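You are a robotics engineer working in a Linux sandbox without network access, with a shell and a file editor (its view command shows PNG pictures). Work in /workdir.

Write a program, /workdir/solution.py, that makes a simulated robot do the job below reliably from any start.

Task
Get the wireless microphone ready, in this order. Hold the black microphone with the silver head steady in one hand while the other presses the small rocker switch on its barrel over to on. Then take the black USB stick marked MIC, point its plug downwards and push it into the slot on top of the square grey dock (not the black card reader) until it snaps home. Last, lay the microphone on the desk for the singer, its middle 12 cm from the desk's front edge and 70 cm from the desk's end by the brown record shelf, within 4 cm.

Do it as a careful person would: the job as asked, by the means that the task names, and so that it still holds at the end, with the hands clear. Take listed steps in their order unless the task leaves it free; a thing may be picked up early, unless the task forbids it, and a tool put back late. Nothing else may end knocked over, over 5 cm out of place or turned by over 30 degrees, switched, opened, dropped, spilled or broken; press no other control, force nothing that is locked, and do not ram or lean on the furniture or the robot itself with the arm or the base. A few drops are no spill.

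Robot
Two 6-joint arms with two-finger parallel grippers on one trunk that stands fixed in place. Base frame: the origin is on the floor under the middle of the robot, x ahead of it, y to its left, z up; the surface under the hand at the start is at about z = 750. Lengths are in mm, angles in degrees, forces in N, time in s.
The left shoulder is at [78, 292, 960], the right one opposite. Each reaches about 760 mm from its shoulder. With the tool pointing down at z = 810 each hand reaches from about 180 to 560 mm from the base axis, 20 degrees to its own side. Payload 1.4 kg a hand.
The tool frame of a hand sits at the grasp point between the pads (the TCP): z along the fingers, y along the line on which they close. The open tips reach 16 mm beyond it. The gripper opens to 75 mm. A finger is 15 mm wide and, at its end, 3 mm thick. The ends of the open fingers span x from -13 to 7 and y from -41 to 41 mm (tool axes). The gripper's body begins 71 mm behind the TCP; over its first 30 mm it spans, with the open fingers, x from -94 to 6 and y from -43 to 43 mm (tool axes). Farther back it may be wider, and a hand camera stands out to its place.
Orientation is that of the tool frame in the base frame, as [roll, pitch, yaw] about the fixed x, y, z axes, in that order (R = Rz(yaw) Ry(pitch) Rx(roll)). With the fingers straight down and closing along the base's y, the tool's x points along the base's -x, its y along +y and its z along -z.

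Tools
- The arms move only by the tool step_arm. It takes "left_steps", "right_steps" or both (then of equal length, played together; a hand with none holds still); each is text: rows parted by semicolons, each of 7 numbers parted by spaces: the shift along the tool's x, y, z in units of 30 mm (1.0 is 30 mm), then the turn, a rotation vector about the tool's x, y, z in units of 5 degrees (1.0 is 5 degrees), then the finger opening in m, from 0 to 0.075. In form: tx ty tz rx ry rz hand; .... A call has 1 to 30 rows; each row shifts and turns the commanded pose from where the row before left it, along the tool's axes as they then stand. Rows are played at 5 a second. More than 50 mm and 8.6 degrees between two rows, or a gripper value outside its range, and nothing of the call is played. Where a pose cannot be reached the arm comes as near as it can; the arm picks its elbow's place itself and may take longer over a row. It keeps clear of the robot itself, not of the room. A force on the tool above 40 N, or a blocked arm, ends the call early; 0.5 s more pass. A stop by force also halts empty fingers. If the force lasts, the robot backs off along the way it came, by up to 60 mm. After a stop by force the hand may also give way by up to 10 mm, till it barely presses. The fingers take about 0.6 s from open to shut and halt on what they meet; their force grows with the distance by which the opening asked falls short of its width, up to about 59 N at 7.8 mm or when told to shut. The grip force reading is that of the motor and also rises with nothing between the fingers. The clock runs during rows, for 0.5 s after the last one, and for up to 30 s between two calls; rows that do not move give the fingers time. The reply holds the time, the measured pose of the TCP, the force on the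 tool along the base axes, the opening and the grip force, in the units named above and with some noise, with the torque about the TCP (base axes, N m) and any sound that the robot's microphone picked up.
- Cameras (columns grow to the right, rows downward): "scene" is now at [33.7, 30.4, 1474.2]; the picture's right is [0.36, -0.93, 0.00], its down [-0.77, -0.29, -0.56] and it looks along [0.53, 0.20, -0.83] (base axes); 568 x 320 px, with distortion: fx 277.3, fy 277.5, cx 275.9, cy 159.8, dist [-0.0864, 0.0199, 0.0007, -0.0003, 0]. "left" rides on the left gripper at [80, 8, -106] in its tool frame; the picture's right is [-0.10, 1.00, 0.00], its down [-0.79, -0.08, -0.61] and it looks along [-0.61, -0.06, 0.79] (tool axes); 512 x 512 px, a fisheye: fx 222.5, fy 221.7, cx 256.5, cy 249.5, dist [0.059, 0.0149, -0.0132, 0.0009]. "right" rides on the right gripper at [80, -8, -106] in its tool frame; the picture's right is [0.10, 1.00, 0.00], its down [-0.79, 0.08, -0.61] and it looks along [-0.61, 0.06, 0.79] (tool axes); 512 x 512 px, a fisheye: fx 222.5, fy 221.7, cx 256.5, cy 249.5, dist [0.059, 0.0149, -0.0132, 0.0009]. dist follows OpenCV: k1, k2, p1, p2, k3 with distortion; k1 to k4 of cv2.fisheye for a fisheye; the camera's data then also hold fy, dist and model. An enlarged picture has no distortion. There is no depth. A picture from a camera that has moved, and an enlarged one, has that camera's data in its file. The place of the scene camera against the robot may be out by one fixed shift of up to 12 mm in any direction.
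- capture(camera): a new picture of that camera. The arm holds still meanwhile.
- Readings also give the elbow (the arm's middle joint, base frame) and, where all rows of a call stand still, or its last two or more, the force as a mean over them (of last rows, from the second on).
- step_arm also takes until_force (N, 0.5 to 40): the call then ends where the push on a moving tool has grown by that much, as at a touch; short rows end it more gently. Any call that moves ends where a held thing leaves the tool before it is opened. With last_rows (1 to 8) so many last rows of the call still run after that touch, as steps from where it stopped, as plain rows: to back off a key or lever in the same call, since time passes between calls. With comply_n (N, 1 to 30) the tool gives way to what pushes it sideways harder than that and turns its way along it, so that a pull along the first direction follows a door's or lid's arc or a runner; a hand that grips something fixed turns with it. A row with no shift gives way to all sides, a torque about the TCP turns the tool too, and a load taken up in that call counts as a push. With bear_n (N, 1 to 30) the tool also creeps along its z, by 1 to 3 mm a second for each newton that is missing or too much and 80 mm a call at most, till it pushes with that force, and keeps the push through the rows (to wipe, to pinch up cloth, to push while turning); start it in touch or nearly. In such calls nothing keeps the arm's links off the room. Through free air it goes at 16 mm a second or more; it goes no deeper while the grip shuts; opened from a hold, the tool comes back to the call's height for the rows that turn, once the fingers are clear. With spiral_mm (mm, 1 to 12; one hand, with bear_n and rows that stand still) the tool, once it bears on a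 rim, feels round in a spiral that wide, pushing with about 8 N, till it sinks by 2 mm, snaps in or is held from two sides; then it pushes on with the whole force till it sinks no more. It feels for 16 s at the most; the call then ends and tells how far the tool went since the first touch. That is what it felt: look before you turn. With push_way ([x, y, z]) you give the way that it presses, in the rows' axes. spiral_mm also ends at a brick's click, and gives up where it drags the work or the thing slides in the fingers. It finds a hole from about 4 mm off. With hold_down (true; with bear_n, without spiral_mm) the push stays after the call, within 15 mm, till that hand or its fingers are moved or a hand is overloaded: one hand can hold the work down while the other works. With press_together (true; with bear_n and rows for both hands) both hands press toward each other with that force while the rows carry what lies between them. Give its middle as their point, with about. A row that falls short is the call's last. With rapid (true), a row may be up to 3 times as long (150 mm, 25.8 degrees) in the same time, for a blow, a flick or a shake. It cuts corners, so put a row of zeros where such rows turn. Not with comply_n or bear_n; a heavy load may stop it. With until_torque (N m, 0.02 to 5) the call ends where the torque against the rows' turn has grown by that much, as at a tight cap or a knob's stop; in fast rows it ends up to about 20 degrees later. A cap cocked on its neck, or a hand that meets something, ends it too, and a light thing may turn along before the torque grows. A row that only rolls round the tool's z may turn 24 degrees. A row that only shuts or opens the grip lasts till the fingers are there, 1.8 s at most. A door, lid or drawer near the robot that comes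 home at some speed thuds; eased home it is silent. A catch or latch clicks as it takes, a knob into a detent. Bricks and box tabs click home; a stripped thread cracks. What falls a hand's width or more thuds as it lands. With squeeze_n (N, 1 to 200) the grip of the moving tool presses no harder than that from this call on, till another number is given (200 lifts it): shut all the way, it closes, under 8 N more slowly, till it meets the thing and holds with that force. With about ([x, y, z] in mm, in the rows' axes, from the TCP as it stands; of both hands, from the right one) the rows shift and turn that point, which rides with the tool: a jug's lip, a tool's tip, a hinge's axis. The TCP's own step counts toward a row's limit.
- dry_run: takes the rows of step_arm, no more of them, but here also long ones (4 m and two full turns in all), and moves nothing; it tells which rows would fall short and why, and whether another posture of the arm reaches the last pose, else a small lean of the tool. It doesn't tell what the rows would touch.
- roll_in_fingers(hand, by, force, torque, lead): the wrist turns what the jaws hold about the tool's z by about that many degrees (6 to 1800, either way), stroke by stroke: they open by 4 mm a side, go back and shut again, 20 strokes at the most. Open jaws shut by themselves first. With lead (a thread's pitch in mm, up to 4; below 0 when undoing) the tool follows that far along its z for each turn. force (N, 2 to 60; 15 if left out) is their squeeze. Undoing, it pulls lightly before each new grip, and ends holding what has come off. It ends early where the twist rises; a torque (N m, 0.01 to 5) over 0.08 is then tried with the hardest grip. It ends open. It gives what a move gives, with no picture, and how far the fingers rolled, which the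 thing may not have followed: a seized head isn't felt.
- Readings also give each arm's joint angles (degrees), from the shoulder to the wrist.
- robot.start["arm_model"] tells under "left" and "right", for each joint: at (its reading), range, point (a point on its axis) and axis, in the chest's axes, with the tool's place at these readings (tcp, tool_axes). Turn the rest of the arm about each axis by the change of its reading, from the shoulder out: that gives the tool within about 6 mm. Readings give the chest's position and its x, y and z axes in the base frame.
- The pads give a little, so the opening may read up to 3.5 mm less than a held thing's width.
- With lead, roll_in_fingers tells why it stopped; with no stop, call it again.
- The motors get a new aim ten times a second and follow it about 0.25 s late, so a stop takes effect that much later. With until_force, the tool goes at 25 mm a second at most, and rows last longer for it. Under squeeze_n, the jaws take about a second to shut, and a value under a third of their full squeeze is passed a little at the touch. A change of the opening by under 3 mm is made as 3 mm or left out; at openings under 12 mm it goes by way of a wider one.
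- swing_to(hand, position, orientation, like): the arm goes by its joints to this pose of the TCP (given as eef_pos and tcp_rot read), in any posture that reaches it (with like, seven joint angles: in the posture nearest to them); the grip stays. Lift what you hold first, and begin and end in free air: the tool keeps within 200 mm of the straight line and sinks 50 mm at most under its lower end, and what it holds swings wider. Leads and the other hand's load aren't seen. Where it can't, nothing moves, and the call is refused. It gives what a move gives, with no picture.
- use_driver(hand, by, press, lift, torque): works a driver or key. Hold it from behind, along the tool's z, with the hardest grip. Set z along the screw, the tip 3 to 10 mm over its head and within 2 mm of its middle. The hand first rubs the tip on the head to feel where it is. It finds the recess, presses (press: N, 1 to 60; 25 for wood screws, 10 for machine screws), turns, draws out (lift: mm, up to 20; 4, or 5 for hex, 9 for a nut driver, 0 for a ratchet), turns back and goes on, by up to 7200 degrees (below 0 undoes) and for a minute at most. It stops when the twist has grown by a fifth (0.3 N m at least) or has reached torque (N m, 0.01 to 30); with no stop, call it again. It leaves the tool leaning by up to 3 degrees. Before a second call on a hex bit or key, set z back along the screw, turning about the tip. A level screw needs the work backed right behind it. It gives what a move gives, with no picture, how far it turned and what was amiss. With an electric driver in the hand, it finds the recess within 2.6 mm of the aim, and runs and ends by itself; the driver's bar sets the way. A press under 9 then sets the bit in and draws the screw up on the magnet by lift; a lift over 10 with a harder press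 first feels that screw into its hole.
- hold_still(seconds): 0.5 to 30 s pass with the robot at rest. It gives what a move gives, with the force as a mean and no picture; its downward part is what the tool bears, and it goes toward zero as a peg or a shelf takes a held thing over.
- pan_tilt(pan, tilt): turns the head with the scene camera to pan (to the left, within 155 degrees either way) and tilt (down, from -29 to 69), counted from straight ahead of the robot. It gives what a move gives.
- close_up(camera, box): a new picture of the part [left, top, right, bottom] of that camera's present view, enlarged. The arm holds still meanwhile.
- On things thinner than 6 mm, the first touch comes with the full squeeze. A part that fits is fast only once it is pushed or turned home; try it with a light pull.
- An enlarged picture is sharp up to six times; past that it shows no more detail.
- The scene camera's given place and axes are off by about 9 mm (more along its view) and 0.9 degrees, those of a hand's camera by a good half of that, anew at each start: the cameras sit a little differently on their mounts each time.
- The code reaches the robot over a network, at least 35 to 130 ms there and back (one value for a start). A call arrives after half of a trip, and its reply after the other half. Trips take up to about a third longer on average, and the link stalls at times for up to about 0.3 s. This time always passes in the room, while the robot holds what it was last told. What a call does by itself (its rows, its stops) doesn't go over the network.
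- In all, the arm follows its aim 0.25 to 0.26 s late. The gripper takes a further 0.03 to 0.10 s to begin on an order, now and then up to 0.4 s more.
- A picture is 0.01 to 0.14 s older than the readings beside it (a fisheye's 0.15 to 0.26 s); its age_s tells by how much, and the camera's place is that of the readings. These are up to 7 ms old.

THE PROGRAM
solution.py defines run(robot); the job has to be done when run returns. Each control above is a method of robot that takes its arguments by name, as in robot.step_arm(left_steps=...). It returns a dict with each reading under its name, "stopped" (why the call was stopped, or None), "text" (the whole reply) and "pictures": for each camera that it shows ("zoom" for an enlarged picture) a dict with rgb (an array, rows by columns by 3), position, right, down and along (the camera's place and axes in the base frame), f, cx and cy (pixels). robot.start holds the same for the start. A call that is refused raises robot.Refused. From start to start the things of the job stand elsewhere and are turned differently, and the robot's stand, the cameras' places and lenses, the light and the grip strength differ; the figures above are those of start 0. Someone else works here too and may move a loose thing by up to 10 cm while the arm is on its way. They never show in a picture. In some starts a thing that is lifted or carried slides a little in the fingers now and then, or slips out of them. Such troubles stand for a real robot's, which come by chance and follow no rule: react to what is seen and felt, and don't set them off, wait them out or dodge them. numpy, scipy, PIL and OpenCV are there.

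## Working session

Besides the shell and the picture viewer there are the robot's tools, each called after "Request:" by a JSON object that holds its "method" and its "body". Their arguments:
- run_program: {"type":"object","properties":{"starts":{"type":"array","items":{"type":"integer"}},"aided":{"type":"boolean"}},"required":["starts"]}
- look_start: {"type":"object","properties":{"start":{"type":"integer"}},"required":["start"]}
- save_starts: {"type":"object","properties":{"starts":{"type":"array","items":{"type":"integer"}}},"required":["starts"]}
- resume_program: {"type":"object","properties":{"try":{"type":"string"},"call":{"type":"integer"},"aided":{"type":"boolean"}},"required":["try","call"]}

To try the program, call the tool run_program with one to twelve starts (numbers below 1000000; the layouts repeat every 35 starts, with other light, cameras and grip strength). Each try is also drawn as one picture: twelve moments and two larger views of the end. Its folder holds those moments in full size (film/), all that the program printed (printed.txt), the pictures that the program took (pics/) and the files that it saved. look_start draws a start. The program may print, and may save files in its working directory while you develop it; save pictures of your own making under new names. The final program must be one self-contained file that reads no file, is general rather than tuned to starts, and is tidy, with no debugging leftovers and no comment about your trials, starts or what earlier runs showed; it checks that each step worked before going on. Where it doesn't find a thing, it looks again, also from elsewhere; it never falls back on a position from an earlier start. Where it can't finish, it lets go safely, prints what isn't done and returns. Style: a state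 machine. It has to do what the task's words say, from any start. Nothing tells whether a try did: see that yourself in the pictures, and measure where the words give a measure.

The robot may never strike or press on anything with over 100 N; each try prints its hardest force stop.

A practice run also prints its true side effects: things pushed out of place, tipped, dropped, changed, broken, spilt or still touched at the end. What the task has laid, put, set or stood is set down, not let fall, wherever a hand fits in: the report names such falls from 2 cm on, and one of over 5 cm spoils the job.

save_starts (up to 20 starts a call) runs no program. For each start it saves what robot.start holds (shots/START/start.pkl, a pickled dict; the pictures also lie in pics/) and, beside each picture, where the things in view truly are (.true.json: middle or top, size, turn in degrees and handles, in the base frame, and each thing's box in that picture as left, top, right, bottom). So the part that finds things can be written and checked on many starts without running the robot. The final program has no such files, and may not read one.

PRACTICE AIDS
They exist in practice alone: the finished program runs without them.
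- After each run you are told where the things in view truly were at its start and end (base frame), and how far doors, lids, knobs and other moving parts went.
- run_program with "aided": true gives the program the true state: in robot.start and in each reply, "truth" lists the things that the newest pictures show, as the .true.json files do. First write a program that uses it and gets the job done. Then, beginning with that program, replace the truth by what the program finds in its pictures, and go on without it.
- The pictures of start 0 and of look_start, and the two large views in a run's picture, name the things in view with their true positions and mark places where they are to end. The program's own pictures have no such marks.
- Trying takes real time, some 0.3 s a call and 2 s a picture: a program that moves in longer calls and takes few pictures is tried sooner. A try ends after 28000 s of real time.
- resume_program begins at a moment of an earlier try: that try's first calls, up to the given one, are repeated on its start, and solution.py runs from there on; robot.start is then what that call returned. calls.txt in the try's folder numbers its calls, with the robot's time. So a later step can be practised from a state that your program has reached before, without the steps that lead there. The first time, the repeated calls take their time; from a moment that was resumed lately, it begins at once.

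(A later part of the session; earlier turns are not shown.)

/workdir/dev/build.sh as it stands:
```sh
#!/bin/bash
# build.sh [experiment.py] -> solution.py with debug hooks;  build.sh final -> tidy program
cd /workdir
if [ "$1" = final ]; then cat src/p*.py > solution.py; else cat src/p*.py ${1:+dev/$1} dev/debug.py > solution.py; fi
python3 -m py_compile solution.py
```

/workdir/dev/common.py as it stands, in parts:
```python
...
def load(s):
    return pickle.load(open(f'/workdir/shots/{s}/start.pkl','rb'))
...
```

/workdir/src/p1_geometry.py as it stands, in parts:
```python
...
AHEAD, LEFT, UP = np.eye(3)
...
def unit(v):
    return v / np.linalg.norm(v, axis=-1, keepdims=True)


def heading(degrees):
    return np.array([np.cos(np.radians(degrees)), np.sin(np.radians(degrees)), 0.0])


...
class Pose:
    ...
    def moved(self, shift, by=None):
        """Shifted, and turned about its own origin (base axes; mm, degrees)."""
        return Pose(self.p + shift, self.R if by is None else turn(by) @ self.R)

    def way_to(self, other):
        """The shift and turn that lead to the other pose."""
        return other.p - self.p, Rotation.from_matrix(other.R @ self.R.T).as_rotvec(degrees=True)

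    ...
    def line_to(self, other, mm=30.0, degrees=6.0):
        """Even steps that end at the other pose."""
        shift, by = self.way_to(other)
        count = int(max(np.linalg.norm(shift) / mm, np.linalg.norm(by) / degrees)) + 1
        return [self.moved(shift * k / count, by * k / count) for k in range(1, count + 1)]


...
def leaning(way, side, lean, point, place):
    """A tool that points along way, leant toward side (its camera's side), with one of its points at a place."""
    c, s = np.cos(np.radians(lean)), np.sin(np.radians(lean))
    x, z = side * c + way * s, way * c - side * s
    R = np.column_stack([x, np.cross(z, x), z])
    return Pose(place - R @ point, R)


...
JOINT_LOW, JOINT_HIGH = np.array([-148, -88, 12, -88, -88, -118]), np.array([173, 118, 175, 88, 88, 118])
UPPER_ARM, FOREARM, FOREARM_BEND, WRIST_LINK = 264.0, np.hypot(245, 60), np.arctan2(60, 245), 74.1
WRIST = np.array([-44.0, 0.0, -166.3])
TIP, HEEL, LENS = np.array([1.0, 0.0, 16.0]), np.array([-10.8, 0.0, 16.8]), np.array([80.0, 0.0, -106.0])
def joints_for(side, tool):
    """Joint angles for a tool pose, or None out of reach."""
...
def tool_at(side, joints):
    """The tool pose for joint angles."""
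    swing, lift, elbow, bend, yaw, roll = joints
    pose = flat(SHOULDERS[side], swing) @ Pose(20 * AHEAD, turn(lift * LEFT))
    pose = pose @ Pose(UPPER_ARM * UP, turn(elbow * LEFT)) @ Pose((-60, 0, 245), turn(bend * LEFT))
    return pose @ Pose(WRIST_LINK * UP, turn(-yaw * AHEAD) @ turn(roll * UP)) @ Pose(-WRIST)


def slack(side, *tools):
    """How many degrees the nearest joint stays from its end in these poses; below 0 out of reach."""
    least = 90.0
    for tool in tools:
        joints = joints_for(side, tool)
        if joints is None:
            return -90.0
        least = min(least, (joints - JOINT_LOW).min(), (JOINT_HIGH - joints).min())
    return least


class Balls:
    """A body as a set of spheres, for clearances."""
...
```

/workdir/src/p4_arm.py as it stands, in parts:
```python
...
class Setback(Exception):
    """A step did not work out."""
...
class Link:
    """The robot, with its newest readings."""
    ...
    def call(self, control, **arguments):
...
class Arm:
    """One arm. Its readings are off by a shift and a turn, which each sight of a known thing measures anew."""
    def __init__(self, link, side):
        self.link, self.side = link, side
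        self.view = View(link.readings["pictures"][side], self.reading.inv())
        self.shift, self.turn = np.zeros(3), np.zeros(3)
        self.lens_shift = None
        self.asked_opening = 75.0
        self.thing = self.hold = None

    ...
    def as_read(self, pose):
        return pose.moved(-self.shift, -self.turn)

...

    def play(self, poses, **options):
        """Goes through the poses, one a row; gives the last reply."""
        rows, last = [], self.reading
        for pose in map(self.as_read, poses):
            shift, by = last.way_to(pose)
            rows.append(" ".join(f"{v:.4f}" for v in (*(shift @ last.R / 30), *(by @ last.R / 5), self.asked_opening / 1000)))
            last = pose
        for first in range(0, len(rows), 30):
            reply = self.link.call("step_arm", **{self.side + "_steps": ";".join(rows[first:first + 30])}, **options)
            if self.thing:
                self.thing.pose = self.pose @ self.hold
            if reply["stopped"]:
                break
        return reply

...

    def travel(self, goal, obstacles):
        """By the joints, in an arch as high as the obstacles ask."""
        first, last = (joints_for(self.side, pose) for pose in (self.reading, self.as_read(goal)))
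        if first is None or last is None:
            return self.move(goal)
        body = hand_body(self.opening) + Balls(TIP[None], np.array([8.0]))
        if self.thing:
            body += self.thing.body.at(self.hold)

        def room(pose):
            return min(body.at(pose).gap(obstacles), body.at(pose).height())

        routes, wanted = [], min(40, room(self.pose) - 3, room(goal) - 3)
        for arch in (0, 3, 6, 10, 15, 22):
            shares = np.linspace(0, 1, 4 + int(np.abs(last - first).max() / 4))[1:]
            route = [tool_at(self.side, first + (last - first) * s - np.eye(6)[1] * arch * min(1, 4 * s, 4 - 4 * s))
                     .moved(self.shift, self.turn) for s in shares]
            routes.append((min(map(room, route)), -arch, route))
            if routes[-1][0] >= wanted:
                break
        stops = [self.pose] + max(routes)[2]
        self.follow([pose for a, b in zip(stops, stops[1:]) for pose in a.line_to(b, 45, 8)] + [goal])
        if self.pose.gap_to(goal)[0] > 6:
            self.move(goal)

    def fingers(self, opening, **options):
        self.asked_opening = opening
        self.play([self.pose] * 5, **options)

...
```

```bash
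cd /workdir/src; python3 - <<'E'
s=open('p1_geometry.py').read()
s=s.replace('''WRIST = np.array''','''STIFFNESS = np.radians([80, 80, 80, 10, 10, 10]) * 1000  # N mm for each degree that a joint trails its aim
FRICTION = np.array([0.2, 0.8, 0.5, 0.45, 0.35, 0.25])  # degrees that a joint trails before it moves
WRIST = np.array''')
s=s.replace('''def slack(''','''def yield_for(side, joints, point, force):
    """How far the joints' aims must lead for a point of the tool to exert a force."""
    if not np.any(force):
        return 0.0
    place = tool_at(side, joints) @ point
    levers = [(tool_at(side, joints + nudge) @ point - place) / np.radians(0.01) for nudge in 0.01 * np.eye(6)]
    return np.array(levers) @ force / STIFFNESS


def slack(''')
open('p1_geometry.py','w').write(s)
s=open('p4_arm.py').read()
s=s.replace('''        self.asked_opening = 75.0
''','''        self.aim, self.asked_opening = self.reading, 75.0
        self.trail = np.array([-FRICTION, 0 * FRICTION, FRICTION])
        self.load = (TIP, np.zeros(3))
''')
a=s.index("    def play("); b=s.index("    def travel(")
s=s[:a]+'''    def send(self, aims, **options):
        """Plays rows that lead through these aims."""
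        rows = []
        for goal in aims:
            for aim in self.aim.line_to(goal, 48, 8.3):
                shift, by = self.aim.way_to(aim)
                numbers = (*(shift @ self.aim.R / 30), *(by @ self.aim.R / 5), self.asked_opening / 1000)
                rows.append(" ".join(f"{number:.5f}" for number in numbers))
                self.aim = aim
        for first in range(0, len(rows), 30):
            reply = self.link.call("step_arm", **{self.side + "_steps": ";".join(rows[first:first + 30])}, **options)
            if self.thing:
                self.thing.pose = self.pose @ self.hold
            if reply["stopped"] or "as far as the arm can" in reply["text"]:
                self.aim = self.reading
                raise Setback(f"the {self.side} arm fell short: {reply['stopped'] or 'out of reach'}")

    def follow(self, poses, force=None, learn=True):
        """Goes through the poses, one a row. Each joint's aim leads by its friction and by its share of the load,
        whose force changes evenly to the one given."""
        point, before = self.load
        self.load = point, before if force is None else force
        forces = np.linspace(before, self.load[1], len(poses) + 1)[1:]
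        aims, last, way = [], joints_for(self.side, self.reading), np.zeros(6, int)
        for pose, force in zip(poses, forces):
            joints = joints_for(self.side, self.as_read(pose))
            if joints is None or last is None:
                raise Setback(f"the {self.side} arm cannot reach that far")
            moving = np.abs(joints - last) > 0.03
            way, last = np.where(moving, np.sign(joints - last), way).astype(int), np.where(moving, joints, last)
            aim = joints + self.trail[way + 1, range(6)] + yield_for(self.side, joints, point, force)
            aims.append(tool_at(self.side, np.clip(aim, JOINT_LOW - 8 * np.eye(6)[2], JOINT_HIGH)))
        self.send(aims + aims[-1:] * 2)
        reached = joints_for(self.side, self.reading)
        if learn and reached is not None:
            self.trail[way + 1, range(6)] += np.clip(last - reached, -FRICTION, FRICTION)
            self.trail = np.clip(self.trail, -3.5 * FRICTION, 3.5 * FRICTION)
            self.trail[1] = (self.trail[0] + self.trail[2]) / 2

    def move(self, goal, step=15.0, within=3.0, point=TIP):
        """In a straight line, with corrections till a point of the tool is that near its place."""
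        for _ in range(7):
            self.follow(self.pose.line_to(goal, step))
            if np.linalg.norm(self.pose @ point - goal @ point) < within:
                break

'''+s[b:]
s=s.replace("for pose in a.line_to(b, 45, 8)] + [goal])","for pose in a.line_to(b, 40, 7)], learn=False)")
s=s.replace("self.play([self.pose] * 5, **options)","self.send([self.aim] * 5, **options)")
open('p4_arm.py','w').write(s)
E
cd ../dev; cat > e6.py <<'E'

def run(robot):
    link=Link(robot); L,R=Arm(link,'left'),Arm(link,'right'); f=open('resp.txt','w'); rng=np.random.default_rng(1); none=Balls(np.zeros((0,3)),np.zeros(0))
    R.move(R.pose.moved((-20,0,60)),within=10)
    for P in (leaning(-UP,heading(-160),40,TIP,np.array([600,-80,880.])),leaning(-UP,heading(-200),30,TIP,np.array([520,-150,860.]))):
        R.travel(P,none); f.write(f'travel {P.way_to(R.pose)[0]}\n')
        for size in (20,20,20,5,5,5,1.5,1.5,1.5,1.5):
            goal=P.moved(unit(rng.normal(size=3))*size); es=[]
            for k in range(7):
                R.follow(R.pose.line_to(goal,8)); e=R.pose@TIP-goal@TIP; es.append(np.round(np.linalg.norm(e),1).item())
                if es[-1]<0.45: break
            f.write(f'{size} {es} {np.round(R.trail[0],2).tolist()} {np.round(R.trail[2],2).tolist()}\n')
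    D=leaning(-UP,heading(-150),35,TIP,np.array([480,-130,750.])); R.fingers(0,squeeze_n=15); R.travel(D.moved(50*UP),none); R.move(D.moved(8*UP),within=1)
    R.follow(R.pose.line_to(D.moved(-3*UP),2),learn=False); C=R.pose
    for F in (3,6,12,20,28,12,0):
        R.follow([C]*5,-F*UP,learn=False); r=link.call('hold_still',seconds=0.6); f.write(f'push {F} {R.pose@TIP} {C.way_to(R.pose)[1]} {r["right_mean force"]} aim {C.way_to(R.aim)}\n')
    R.move(D.moved(60*UP)); f.close()
E
./build.sh e6.py
```

```text
(no output)
```

Request:
{"method": "run_program", "body": {"starts": [3], "aided": true}}

```text
start 3: the program crashed; ended at 219 s after 154 calls; force stops 0; side effects: usb dock is still touched; picture: runs/014_start3/film.png
truly, at the start (base frame, mm): wireless microphone middle [522.0, 101.0, 772.0], turned -135.0 degrees; usb dock middle [522.0, -137.0, 764.0], turned -49.0 degrees; microphone receiver middle [410.0, -14.0, 754.0], turned -135.0 degrees; pitch wheel middle [382.0, -403.0, 790.0], turned to -0.0 degrees (shut -40.0, open 40.0); modulation wheel middle [361.0, -425.0, 790.0], turned to -0.0 degrees (shut 0.0, open 80.0); volume slider middle [338.0, -447.0, 813.0], slid to 22.0 (shut 0.0, open 44.0); reader cord middle [560.0, -50.0, 754.0]; usb stick middle [545.0, -240.0, 754.0], turned -65.0 degrees; octave down button middle [425.0, -445.0, 807.0], slid to -0.0 (shut 0.0, open 2.0); first octave c key middle [322.0, -477.0, 799.0], turned to -0.0 degrees (shut 0.0, open 3.0)
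truly, at the end (base frame, mm): wireless microphone middle [522.0, 101.0, 772.0], turned -135.0 degrees; microphone switch middle [516.0, 124.0, 787.0], turned to -10.0 degrees (shut -10.0, open 10.0); usb dock middle [549.0, -128.0, 764.0], turned -51.0 degrees; reader cord middle [569.0, -46.0, 754.0]; usb stick middle [545.0, -240.0, 754.0], turned -65.0 degrees; microphone receiver middle [410.0, -14.0, 754.0], turned -135.0 degrees; usb stick middle [585.0, -259.0, 754.0], turned -57.0 degrees; card reader middle [622.0, 14.0, 763.0], turned -135.0 degrees; usb stick middle [582.0, -306.0, 754.0], turned -35.0 degrees; usb stick middle [561.0, -351.0, 754.0], turned -73.0 degrees; memory card middle [776.0, -11.0, 751.0], turned -125.0 degrees; pitch wheel middle [382.0, -403.0, 790.0], turned to -0.0 degrees (shut -40.0, open 40.0); octave down button middle [425.0, -445.0, 807.0], slid to -0.0 (shut 0.0, open 2.0); modulation wheel middle [361.0, -425.0, 790.0], turned to -0.0 degrees (shut 0.0, open 80.0); tape eject key middle [819.0, -247.0, 792.0], slid to -0.0 (shut 0.0, open 2.0); memory card middle [816.0, 16.0, 751.0], turned -150.0 degrees
truly, parts that move: pitch wheel turns from -40 (shut) to 40 (open) degrees: -0 at the start, -0 to -0 on the way, -0 at the end; modulation wheel turns from 0 (shut) to 80 (open) degrees: -0 at the start, -0 to -0 on the way, -0 at the end; volume slider slides from 0 (shut) to 44 (open) mm: 22 at the start, 22 to 22 on the way, 22 at the end; octave down button slides from 0 (shut) to 2 (open) mm: -0 at the start, -0 to -0 on the way, -0 at the end; first octave c key turns from 0 (shut) to 3 (open) degrees: -0 at the start, -0 to -0 on the way, -0 at the end; cassette lid turns from 0 (shut) to 100 (open) degrees: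 -0 at the start, -0 to -0 on the way, -0 at the end; octave up button slides from 0 (shut) to 2 (open) mm: -0 at the start, -0 to -0 on the way, -0 at the end; midi keyboard power switch turns from -10 (shut) to 10 (open) degrees: 10 at the start, 10 to 10 on the way, 10 at the end
Traceback (most recent call last):
  File "solution.py", line 850, in run
    try: _run(robot)
         ~~~~^^^^^^^
  File "solution.py", line 811, in run
    R.follow([C]*5,-F*UP,learn=False); r=link.call('hold_still',seconds=0.6); f.write(f'push {F} {R.pose@TIP} {C.way_to(R.pose)[1]} {r["right_mean force"]} aim {C.way_to(R.aim)}\n')
    ~~~~~~~~^^^^^^^^^^^^^^^^^^^^^^^^^
  File "solution.py", line 670, in follow
    self.send(aims + aims[-1:] * 2)
    ~~~~~~~~~^^^^^^^^^^^^^^^^^^^^^^
  File "solution.py", line 653, in send
    raise Setback(f"the {self.side} arm fell short: {reply['stopped'] or 'out of reach'}")
<run_path>.Setback: the right arm fell short: stopped in row 7 (right hand): the arm was blocked (hand on something outside); the commanded pose is now the measured one
```

```bash
cd /workdir; cat runs/014_start3/resp.txt
```

```text
travel [1.7 1.2 3.8]
20 [6.5, 3.7, 5.9, 5.6, 4.5, 0.8, 0.7] [-0.01, -0.9, -0.23, -0.53, 0.09, -0.17] [0.09, 0.61, 0.25, 0.38, -0.2, -0.02]
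20 [1.1, 3.5, 0.5, 1.0, 0.8, 0.6, 1.4] [0.09, -0.83, 0.07, -0.5, -0.24, -0.22] [0.15, 0.47, 0.22, -0.04, -0.2, 0.03]
20 [0.7, 0.7, 1.1, 2.4, 1.4, 1.4, 1.3] [0.03, -0.75, -0.21, -0.48, -0.16, -0.22] [0.18, 0.55, -0.09, 0.03, 0.14, 0.05]
5 [1.0, 0.5, 1.3, 1.2, 2.2, 2.3, 1.9] [-0.07, -0.69, -0.2, -0.21, 0.05, -0.44] [0.18, 0.65, 0.51, 0.08, 0.25, 0.02]
5 [5.3, 0.5, 0.8, 0.4] [-0.04, -1.02, -0.1, -0.68, -0.06, -0.3] [0.09, 0.62, 0.51, 0.0, 0.13, 0.27]
5 [1.5, 3.0, 1.8, 0.8, 2.2, 1.5, 2.1] [-0.08, -0.74, -0.31, -0.44, -0.05, -0.37] [0.04, 0.59, 0.15, 0.07, 0.02, 0.1]
1.5 [1.2, 0.8, 2.3, 1.5, 1.9, 1.3, 5.5] [0.08, -1.04, -0.36, -0.35, -0.02, -0.14] [0.07, 0.54, 0.2, 0.1, 0.02, 0.24]
1.5 [2.5, 3.3, 3.5, 2.0, 2.5, 4.3, 0.7] [0.06, -0.91, -0.26, -0.25, 0.01, -0.13] [0.11, 0.44, 0.36, 0.35, -0.05, 0.25]
1.5 [2.0, 0.8, 2.6, 1.4, 2.0, 1.5, 4.7] [-0.04, -1.09, -0.01, -0.53, -0.09, -0.22] [0.11, 0.37, 0.26, 0.09, 0.19, 0.25]
1.5 [2.5, 1.5, 0.8, 0.8, 1.3, 2.8, 1.7] [0.08, -0.97, 0.03, -0.71, 0.01, -0.3] [0.11, 0.32, 0.15, -0.22, 0.09, 0.08]
travel [2.4 3.7 2.6]
20 [1.4, 1.5, 0.7, 2.6, 1.5, 1.2, 0.7] [-0.09, -0.97, -0.39, -0.73, -0.0, -0.19] [0.11, 0.45, 0.65, -0.07, 0.3, -0.03]
20 [2.8, 4.4, 2.8, 3.3, 1.6, 1.4, 1.8] [-0.0, -0.95, 0.13, -0.64, -0.29, -0.13] [0.07, 0.24, 0.54, -0.15, 0.11, 0.09]
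20 [0.6, 0.7, 0.6, 0.9, 0.2] [-0.1, -0.83, 0.1, -0.16, -0.28, -0.14] [0.07, 0.21, 0.51, 0.06, 0.29, 0.07]
5 [0.9, 0.7, 0.8, 1.3, 1.5, 1.5, 2.5] [-0.1, -1.02, -0.54, -0.01, -0.19, -0.03] [0.15, 0.61, 0.63, 0.11, 0.25, 0.17]
5 [1.9, 0.6, 1.9, 2.0, 1.1, 3.5, 0.5] [-0.0, -0.98, -0.57, -0.46, -0.05, -0.2] [0.1, 0.35, 0.37, 0.12, -0.03, -0.06]
5 [7.6, 0.6, 2.4, 1.5, 1.1, 1.4, 1.2] [0.12, -0.79, -0.11, -0.26, -0.37, 0.02] [0.11, 0.62, 0.12, -0.1, -0.11, 0.04]
1.5 [1.0, 0.8, 1.4, 1.2, 1.2, 0.3] [0.02, -0.99, -0.06, -0.25, -0.37, -0.07] [0.1, 0.57, 0.21, -0.07, 0.13, 0.1]
1.5 [2.4, 0.7, 0.4] [-0.06, -1.32, -0.06, -1.04, -0.37, -0.07] [0.04, 0.57, 1.12, -0.07, 0.32, 0.14]
1.5 [2.5, 0.9, 4.9, 2.6, 2.4, 4.2, 2.4] [-0.22, -1.0, 0.08, -0.78, -0.2, -0.16] [0.02, 0.55, 0.36, -0.3, 0.34, 0.09]
1.5 [4.2, 3.2, 1.0, 1.6, 1.5, 1.1, 0.7] [0.03, -0.8, 0.13, -0.32, -0.32, -0.09] [-0.04, 0.48, 0.23, -0.14, 0.15, -0.03]
push 3 [ 508.2 -118.3  779.2] [ 0.3 -0.6 -0.1] [-1.33, -0.73, 6.92] aim (array([-27.3, -12. , -29.8]), array([-3. ,  6.2, -0.3]))
push 6 [ 508.3 -118.2  777.7] [0.  0.4 0.1] [-4.6, -1.62, 14.52] aim (array([-47.9, -18.5, -54. ]), array([-4.7, 11.6,  0. ]))
```

```bash
cd /workdir; ls; ls dev src runs; wc -l src/*
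```

```text
__pycache__
dev
pics
runs
shots
solution.py
src
start0
dev:
build.sh
calib.py
common.py
dbg.py
debug.py
dockfit.pkl
e1.py
e2.py
e3.py
e4.py
e5.py
e6.py
ik.py
kin.py
lib.py
m0.png
m18.png
m27.png
m9.png
mont.py
shapes.py
sheet.py
t1.py
t2.py
t3.py
t4.py
v.png
v2.png
vis.py
xlib.py

runs:
002_start1
004_start0
005_start1
005_start10
005_start11
005_start12
005_start2
005_start3
005_start4
005_start5
005_start6
005_start7
005_start8
005_start9
006_start0
007_start0
008_start0
009_start0
010_start0
011_start0
012_start0
013_start0
014_start3

src:
p1_geometry.py
p2_vision.py
p3_things.py
p4_arm.py
p5_plans.py
  161 src/p1_geometry.py
  200 src/p2_vision.py
  191 src/p3_things.py
  194 src/p4_arm.py
   49 src/p5_plans.py
  795 total
```

```bash
cd /workdir; cat src/p1_geometry.py src/p2_vision.py
```

```text
import cv2
import numpy as np
from scipy.spatial.distance import cdist
from scipy.spatial.transform import Rotation

DESK = 750.0
AHEAD, LEFT, UP = np.eye(3)


# ---------------------------------------------------------------- geometry

def unit(v):
    return v / np.linalg.norm(v, axis=-1, keepdims=True)


def heading(degrees):
    return np.array([np.cos(np.radians(degrees)), np.sin(np.radians(degrees)), 0.0])


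def bearing(v):
    return np.degrees(np.arctan2(v[1], v[0]))


def turn(vector):
    return Rotation.from_rotvec(vector, degrees=True).as_matrix()


class Pose:
    """A rigid transform: place p (mm) and axes R (columns)."""

    def __init__(self, p=(0, 0, 0), R=np.eye(3)):
        self.p, self.R = np.array(p, float), np.array(R, float)

    def __matmul__(self, other):
        if isinstance(other, Pose):
            return Pose(self.p + self.R @ other.p, self.R @ other.R)
        return np.asarray(other, float) @ self.R.T + self.p

    def inv(self):
        return Pose(-self.R.T @ self.p, self.R.T)

    def moved(self, shift, by=None):
        """Shifted, and turned about its own origin (base axes; mm, degrees)."""
        return Pose(self.p + shift, self.R if by is None else turn(by) @ self.R)

    def way_to(self, other):
        """The shift and turn that lead to the other pose."""
        return other.p - self.p, Rotation.from_matrix(other.R @ self.R.T).as_rotvec(degrees=True)

    def gap_to(self, other):
        return tuple(np.linalg.norm(part) for part in self.way_to(other))

    def line_to(self, other, mm=30.0, degrees=6.0):
        """Even steps that end at the other pose."""
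        shift, by = self.way_to(other)
        count = int(max(np.linalg.norm(shift) / mm, np.linalg.norm(by) / degrees)) + 1
        return [self.moved(shift * k / count, by * k / count) for k in range(1, count + 1)]


def flat(place, yaw):
    return Pose(place, turn(yaw * UP))


def leaning(way, side, lean, point, place):
    """A tool that points along way, leant toward side (its camera's side), with one of its points at a place."""
    c, s = np.cos(np.radians(lean)), np.sin(np.radians(lean))
    x, z = side * c + way * s, way * c - side * s
    R = np.column_stack([x, np.cross(z, x), z])
    return Pose(place - R @ point, R)


# ---------------------------------------------------------------- the arms' build

SHOULDERS = {"left": np.array([60.0, 300.0, 960.0]), "right": np.array([60.0, -300.0, 960.0])}
JOINT_LOW, JOINT_HIGH = np.array([-148, -88, 12, -88, -88, -118]), np.array([173, 118, 175, 88, 88, 118])
UPPER_ARM, FOREARM, FOREARM_BEND, WRIST_LINK = 264.0, np.hypot(245, 60), np.arctan2(60, 245), 74.1
STIFFNESS = np.radians([80, 80, 80, 10, 10, 10]) * 1000  # N mm for each degree that a joint trails its aim
FRICTION = np.array([0.2, 0.8, 0.5, 0.45, 0.35, 0.25])  # degrees that a joint trails before it moves
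WRIST = np.array([-44.0, 0.0, -166.3])
TIP, HEEL, LENS = np.array([1.0, 0.0, 16.0]), np.array([-10.8, 0.0, 16.8]), np.array([80.0, 0.0, -106.0])


def joints_for(side, tool):
    """Joint angles for a tool pose, or None out of reach."""
    x, z, wrist = tool.R[:, 0], tool.R[:, 2], tool @ WRIST - SHOULDERS[side]
    out = heading(bearing(wrist))
    across = np.array([-out[1], out[0], 0.0])
    pitch = np.arctan2(z[2], z @ out)
    far, high = wrist @ out - 20 - WRIST_LINK * np.cos(pitch), wrist[2] - WRIST_LINK * np.sin(pitch)
    span = np.hypot(far, high)
    if not 60 < span < UPPER_ARM + FOREARM:
        return None
    upper = np.arctan2(high, far) + np.arccos((UPPER_ARM ** 2 + span ** 2 - FOREARM ** 2) / (2 * UPPER_ARM * span))
    elbow = np.arccos((span ** 2 - UPPER_ARM ** 2 - FOREARM ** 2) / (2 * UPPER_ARM * FOREARM)) + FOREARM_BEND
    bend = (upper - elbow - pitch + np.pi) % (2 * np.pi) - np.pi
    roll = np.arctan2(x @ across, tool.R[:, 1] @ across)
    return np.degrees([np.arctan2(out[1], out[0]), np.pi / 2 - upper, elbow, bend, np.arcsin(z @ across), roll])


def tool_at(side, joints):
    """The tool pose for joint angles."""
    swing, lift, elbow, bend, yaw, roll = joints
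    pose = flat(SHOULDERS[side], swing) @ Pose(20 * AHEAD, turn(lift * LEFT))
    pose = pose @ Pose(UPPER_ARM * UP, turn(elbow * LEFT)) @ Pose((-60, 0, 245), turn(bend * LEFT))
    return pose @ Pose(WRIST_LINK * UP, turn(-yaw * AHEAD) @ turn(roll * UP)) @ Pose(-WRIST)


def yield_for(side, joints, point, force):
    """How far the joints' aims must lead for a point of the tool to exert a force."""
    if not np.any(force):
        return 0.0
    place = tool_at(side, joints) @ point
    levers = [(tool_at(side, joints + nudge) @ point - place) / np.radians(0.01) for nudge in 0.01 * np.eye(6)]
    return np.array(levers) @ force / STIFFNESS


def slack(side, *tools):
    """How many degrees the nearest joint stays from its end in these poses; below 0 out of reach."""
    least = 90.0
    for tool in tools:
        joints = joints_for(side, tool)
        if joints is None:
            return -90.0
        least = min(least, (joints - JOINT_LOW).min(), (JOINT_HIGH - joints).min())
    return least


class Balls:
    """A body as a set of spheres, for clearances."""

    def __init__(self, centres, radii):
        self.centres, self.radii = centres, radii

    @staticmethod
    def along(*chains):
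        """From chains (first ball, last ball, count), each ball as x, y, z, radius."""
        rows = np.vstack([np.linspace(first, last, count) for first, last, count in chains])
        return Balls(rows[:, :3], rows[:, 3])

    def at(self, pose):
        return Balls(pose @ self.centres, self.radii)

    def __add__(self, other):
        return Balls(np.vstack([self.centres, other.centres]), np.append(self.radii, other.radii))

    def gap(self, other):
        return (cdist(self.centres, other.centres) - self.radii[:, None] - other.radii).min(initial=999.0)

    def height(self):
        return (self.centres[:, 2] - self.radii).min() - DESK


def hand_body(opening):
    """The gripper with its camera and wrist, without the last 25 mm of the fingers."""
    chains = [((-44, 0, -105, 42), (-44, 0, -150, 34), 3), ((-44, 0, -180, 52), (-44, 0, -200, 52), 2),
              ((-10, 0, -115, 7), (70, 0, -115, 7), 8), ((88, -8, -116, 18), (88, 8, -116, 18), 2)]
    for sign in (-1, 1):
        near, far = sign * (opening / 2 + 4), sign * (opening / 2 + 13)
        chains += [((-4, near, -10, 5), (-7, far, -66, 14), 6), ((-26, near, -10, 5), (-68, far, -64, 13), 7),
                   ((-7, far, -70, 14), (-82, far, -70, 14), 6), ((-7, sign * 31, -80, 14), (-82, sign * 31, -80, 14), 6)]
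    return Balls.along(*chains)


# ---------------------------------------------------------------- fitting shapes to pictures

class View:
    """A picture with its camera, whose given place is corrected by a pose."""

    def __init__(self, picture, correction=Pose()):
        self.rgb = picture["rgb"]
        self.eye = correction @ picture["position"]
        self.axes = np.array([picture["right"], picture["down"], picture["along"]], float) @ correction.R.T
        self.focal = np.array([picture["f"], picture.get("fy", picture["f"])])
        self.centre = np.array([picture["cx"], picture["cy"]])
        self.model, self.dist = picture.get("model"), picture.get("dist")
        self.grey = self.rgb.astype(np.float32).mean(axis=2)
        self.level = cv2.GaussianBlur(np.sqrt(self.grey + 4), (0, 0), 0.8)

    def project(self, points):
        q = (np.asarray(points, float) - self.eye) @ self.axes.T
        r = np.maximum(np.hypot(q[..., 0], q[..., 1]), 1e-9)
        if self.model == "fisheye":
            t = np.arctan2(r, q[..., 2])
            bent = t * np.polyval([*self.dist[::-1], 1], t * t)
        else:
            bent = r / np.maximum(q[..., 2], 1e-3)
            if self.model:
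                bent = bent * np.polyval([self.dist[1], self.dist[0], 1], bent * bent)
        return q[..., :2] * (bent / r)[..., None] * self.focal + self.centre

    def ray(self, uv):
        """The line of sight through a pixel of an enlarged picture."""
        return unit(np.append((uv - self.centre) / self.focal, 1.0) @ self.axes)

    def at_height(self, point, height):
        """Where the line of sight through a point meets that height."""
        return self.eye + (point - self.eye) * (height - self.eye[2]) / (point[2] - self.eye[2])

    def sample(self, image, uv):
        uv = np.asarray(uv, np.float32)
        flat = uv.reshape(-1, uv.shape[-2], 2)
        out = cv2.remap(image, flat[..., 0], flat[..., 1], cv2.INTER_LINEAR, borderMode=cv2.BORDER_REPLICATE)
        return out.reshape(uv.shape[:-1] + image.shape[2:])

    def shows(self, uv, margin=2):
        size = np.array(self.grey.shape[::-1])
        return np.all((uv >= margin) & (uv <= size - 1 - margin), axis=-1)

    def pixels_per_mm(self, point):
        return self.focal[0] / max((point - self.eye) @ self.axes[2], 30.0)


def rounded_box(low, high, radius=0.0):
    """Points whose hull is a box with rounded edges."""
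    low, high = np.array(low, float), np.array(high, float)
    a, b = np.meshgrid(np.radians(np.linspace(0, 90, 5)), np.radians(np.linspace(0, 90, 5)))
    octant = np.stack([np.cos(a) * np.cos(b), np.sin(a) * np.cos(b), np.sin(b)], -1).reshape(-1, 3)
    signs = np.array([[x, y, z] for x in (-1, 1) for y in (-1, 1) for z in (-1, 1)])
    reach = (high - low) / 2 - radius + radius * octant
    return np.unique(((low + high) / 2 + signs[:, None] * reach).reshape(-1, 3), axis=0)


def inside(uv, polygon, margin=0.0):
    """Which pixels lie in a convex polygon that has been widened by the margin."""
    side = unit(np.roll(polygon, -1, 0) - polygon)
    gap = uv[:, None] - polygon
    return np.all(gap[..., 0] * side[:, 1] - gap[..., 1] * side[:, 0] < margin, axis=1)


def hull(view, points):
    uv = view.project(points)
    order = cv2.convexHull(uv.astype(np.float32), returnPoints=False)[:, 0]
    return order, uv[order]


def trace(points, uv, spacing):
    """Even samples along a closed line, with their outward normals in the picture."""
    points, uv = np.vstack([points, points[:1]]), np.vstack([uv, uv[:1]])
    step = np.diff(uv, axis=0)
    length = np.hypot(*step.T) + 1e-9
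    run = np.concatenate([[0], np.cumsum(length)])
    at = np.arange(spacing / 2, run[-1], spacing)
    k = np.searchsorted(run, at) - 1
    part = ((at - run[k]) / length[k])[:, None]
    sense = np.sign(np.sum(uv[:-1, 0] * uv[1:, 1] - uv[1:, 0] * uv[:-1, 1]))
    normal = sense * step[k, ::-1] * [1, -1] / length[k, None]
    return points[k] * (1 - part) + points[k + 1] * part, normal


class Shape:
    """Convex solids and printed marks. Each has a tone: +1 darker than its surround, -1 lighter, 0 either."""

    def __init__(self, solids, marks=()):
        self.solids, self.marks = solids, marks

    def edges(self, view, pose, spacing, covers=()):
        hulls = [hull(view, pose @ points) for points, _ in self.solids]
        found = []
        for i, ((points, tone), (order, uv)) in enumerate(zip(self.solids, hulls)):
            X, normal = trace(points[order], uv, spacing)
            at = view.project(pose @ X)
            free = np.ones(len(X), bool)
            for j, (_, other) in enumerate(hulls):
                if j != i:
                    free &= ~inside(at, other, 1.0)
            found.append((X[free], normal[free], np.full(free.sum(), tone), np.full(free.sum(), i)))
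        for i, (line, outward, tone) in enumerate(self.marks, len(self.solids)):
            X, normal = trace(line, view.project(pose @ line), spacing)
            free = np.sum(unit(pose.inv() @ view.eye - X) * outward(X), axis=1) > 0.15
            found.append((X[free], normal[free], np.full(free.sum(), tone), np.full(free.sum(), i)))
        X, normal, tone, part = (np.concatenate(column) for column in zip(*found))
        at = view.project(pose @ X)
        free = np.ones(len(X), bool)
        for cover in covers:
            free &= ~inside(at, hull(view, cover)[1], 4.0)
        return X[free], normal[free], tone[free], part[free]


def nearest_edges(view, uv, normal, tone, reach):
    """For each sample: how far along its normal the best edge lies, and how strong that is."""
    s = np.arange(-reach - 1.5, reach + 1.6, 0.5)
    profile = view.sample(view.level, uv[:, None] + s[:, None] * normal[:, None])
    slope = (profile[:, 4:] - profile[:, :-4]) / 2
    slope = np.where(tone[:, None] == 0, np.abs(slope), slope * tone[:, None])
    s, left, mid, right = s[3:-3], slope[:, :-2], slope[:, 1:-1], slope[:, 2:]
    merit = np.sqrt(np.maximum(mid, 0)) * np.exp(-0.5 * (s / reach) ** 2) * ((mid >= left) & (mid > right))
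    rows, k = np.arange(len(uv)), merit.argmax(axis=1)
    left, mid, right = left[rows, k], mid[rows, k], right[rows, k]
    fine = 0.25 * (left - right) / np.minimum(left - 2 * mid + right, -1e-6)
    return s[k] + np.clip(fine, -0.5, 0.5), np.where(merit[rows, k] > 0, mid, 0)


def refine(view, shape, pose, guess, spread, covers=(), reaches=(2, 1.4, 1, 0.7, 0.5)):
    """Fits the shape's edges to the picture. spread: how far the guess may be off along and about its axes."""
    prior = np.kron(np.eye(2), guess.R.T) / np.array(spread, float)[:, None]
    for reach in np.maximum(2, np.array(reaches) * view.pixels_per_mm(pose.p)):
        X, normal, tone, _ = shape.edges(view, pose, 4.0, covers)
        uv = view.project(pose @ X)
        X, uv, normal, tone = (column[view.shows(uv)] for column in (X, uv, normal, tone))
        if len(X) < 12:
            return pose, 0.0
        gap, strength = nearest_edges(view, uv, normal, tone, reach)
        slope = np.column_stack([
            np.sum((view.project(pose.moved(d[:3], d[3:]) @ X) - uv) * normal, axis=1) / 0.01
            for d in 0.01 * np.eye(6)])
        trust = np.clip(strength / 0.4, 0, 1)
        off, step = np.concatenate(guess.way_to(pose)), np.zeros(6)
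        for width in (reach, reach / 2, reach / 3, reach / 4):
            weight = trust / (1 + ((gap - slope @ step) / width) ** 2) ** 2 / max(4.0, reach ** 2)
            system = slope.T @ (slope * weight[:, None]) + prior.T @ prior
            step = np.linalg.solve(system, slope.T @ (gap * weight) - prior.T @ prior @ off)
        pose = pose.moved(step[:3], step[3:])
    return pose, float(np.mean(np.clip(strength / 0.2, 0, 1) * (np.abs(gap - slope @ step) < 0.7 * reach)))


def search(view, shape, guesses, radius, keep=4, grain=1.2):
    """Slides each guess over the picture by up to radius (mm); gives the poses whose edges agree best."""
    density = view.pixels_per_mm(np.mean([guess.p for guess in guesses], axis=0))
    scale = min(1.0, 1 / (grain * density))
    small = cv2.GaussianBlur(cv2.resize(view.level, None, fx=scale, fy=scale, interpolation=cv2.INTER_AREA), (0, 0), 1)
    down, right = np.gradient(small)
    r = int(radius * density * scale) + 1
    right, down = (np.pad(g / (np.hypot(right, down) + 0.25), 2 * r) for g in (right, down))
    found = []
    for guess in guesses:
        X, normal, tone, _ = shape.edges(view, guess, 2.5 / scale)
        corners = np.rint((view.project(guess @ X) + 0.5) * scale - 0.5).astype(int) + r
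        total = np.zeros((2 * r + 1, 2 * r + 1), np.float32)
        for (u, v), (nu, nv), sign in zip(corners, normal.astype(np.float32), tone):
            if 0 <= u < right.shape[1] - 2 * r and 0 <= v < right.shape[0] - 2 * r:
                window = np.s_[v:v + 2 * r + 1, u:u + 2 * r + 1]
                agree = nu * right[window] + nv * down[window]
                total += np.abs(agree) if sign == 0 else agree if sign > 0 else -agree
        v, u = np.unravel_index(total.argmax(), total.shape)
        sight = view.ray(view.project(guess.p) + (np.array([u, v]) - r) / scale)
        place = view.eye + sight * np.linalg.norm(guess.p - view.eye)
        found.append((total.max() / max(len(X), 1), Pose(place, guess.R)))
    return [pose for _, pose in sorted(found, key=lambda item: -item[0])[:keep]]


def locate(view, shape, guess, spread, radius, covers=(), tries=50):
    """The pose near the guess that fits the picture best, and the share of its edges that were found."""
    dice = np.random.default_rng(0)
    best, score = guess, -1.0
    for share, count in ((1.0, tries), (0.4, tries // 2)):
        draws = np.vstack([np.zeros(6), dice.uniform(-1.5, 1.5, (count, 6))]) * spread * share
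        guesses = [best.moved(guess.R @ d[:3], guess.R @ d[3:]) for d in draws]
        for start in search(view, shape, guesses, radius, keep=3, grain=0.8):
            pose, fit = refine(view, shape, start, guess, spread, covers)
            if fit > score:
                best, score = pose, fit
        radius = min(radius, 5)
    return best, score


def recognise(view, shape, guesses, spread, radius):
    """The same from many guesses at a thing on the desk, whose height is known."""
    starts = search(view, shape, guesses, radius, keep=3)
    fits = [locate(view, shape, Pose(view.at_height(start.p, guesses[0].p[2]), start.R), spread, 4, tries=16)
            for start in starts]
    return max(fits, key=lambda fit: fit[1])
```

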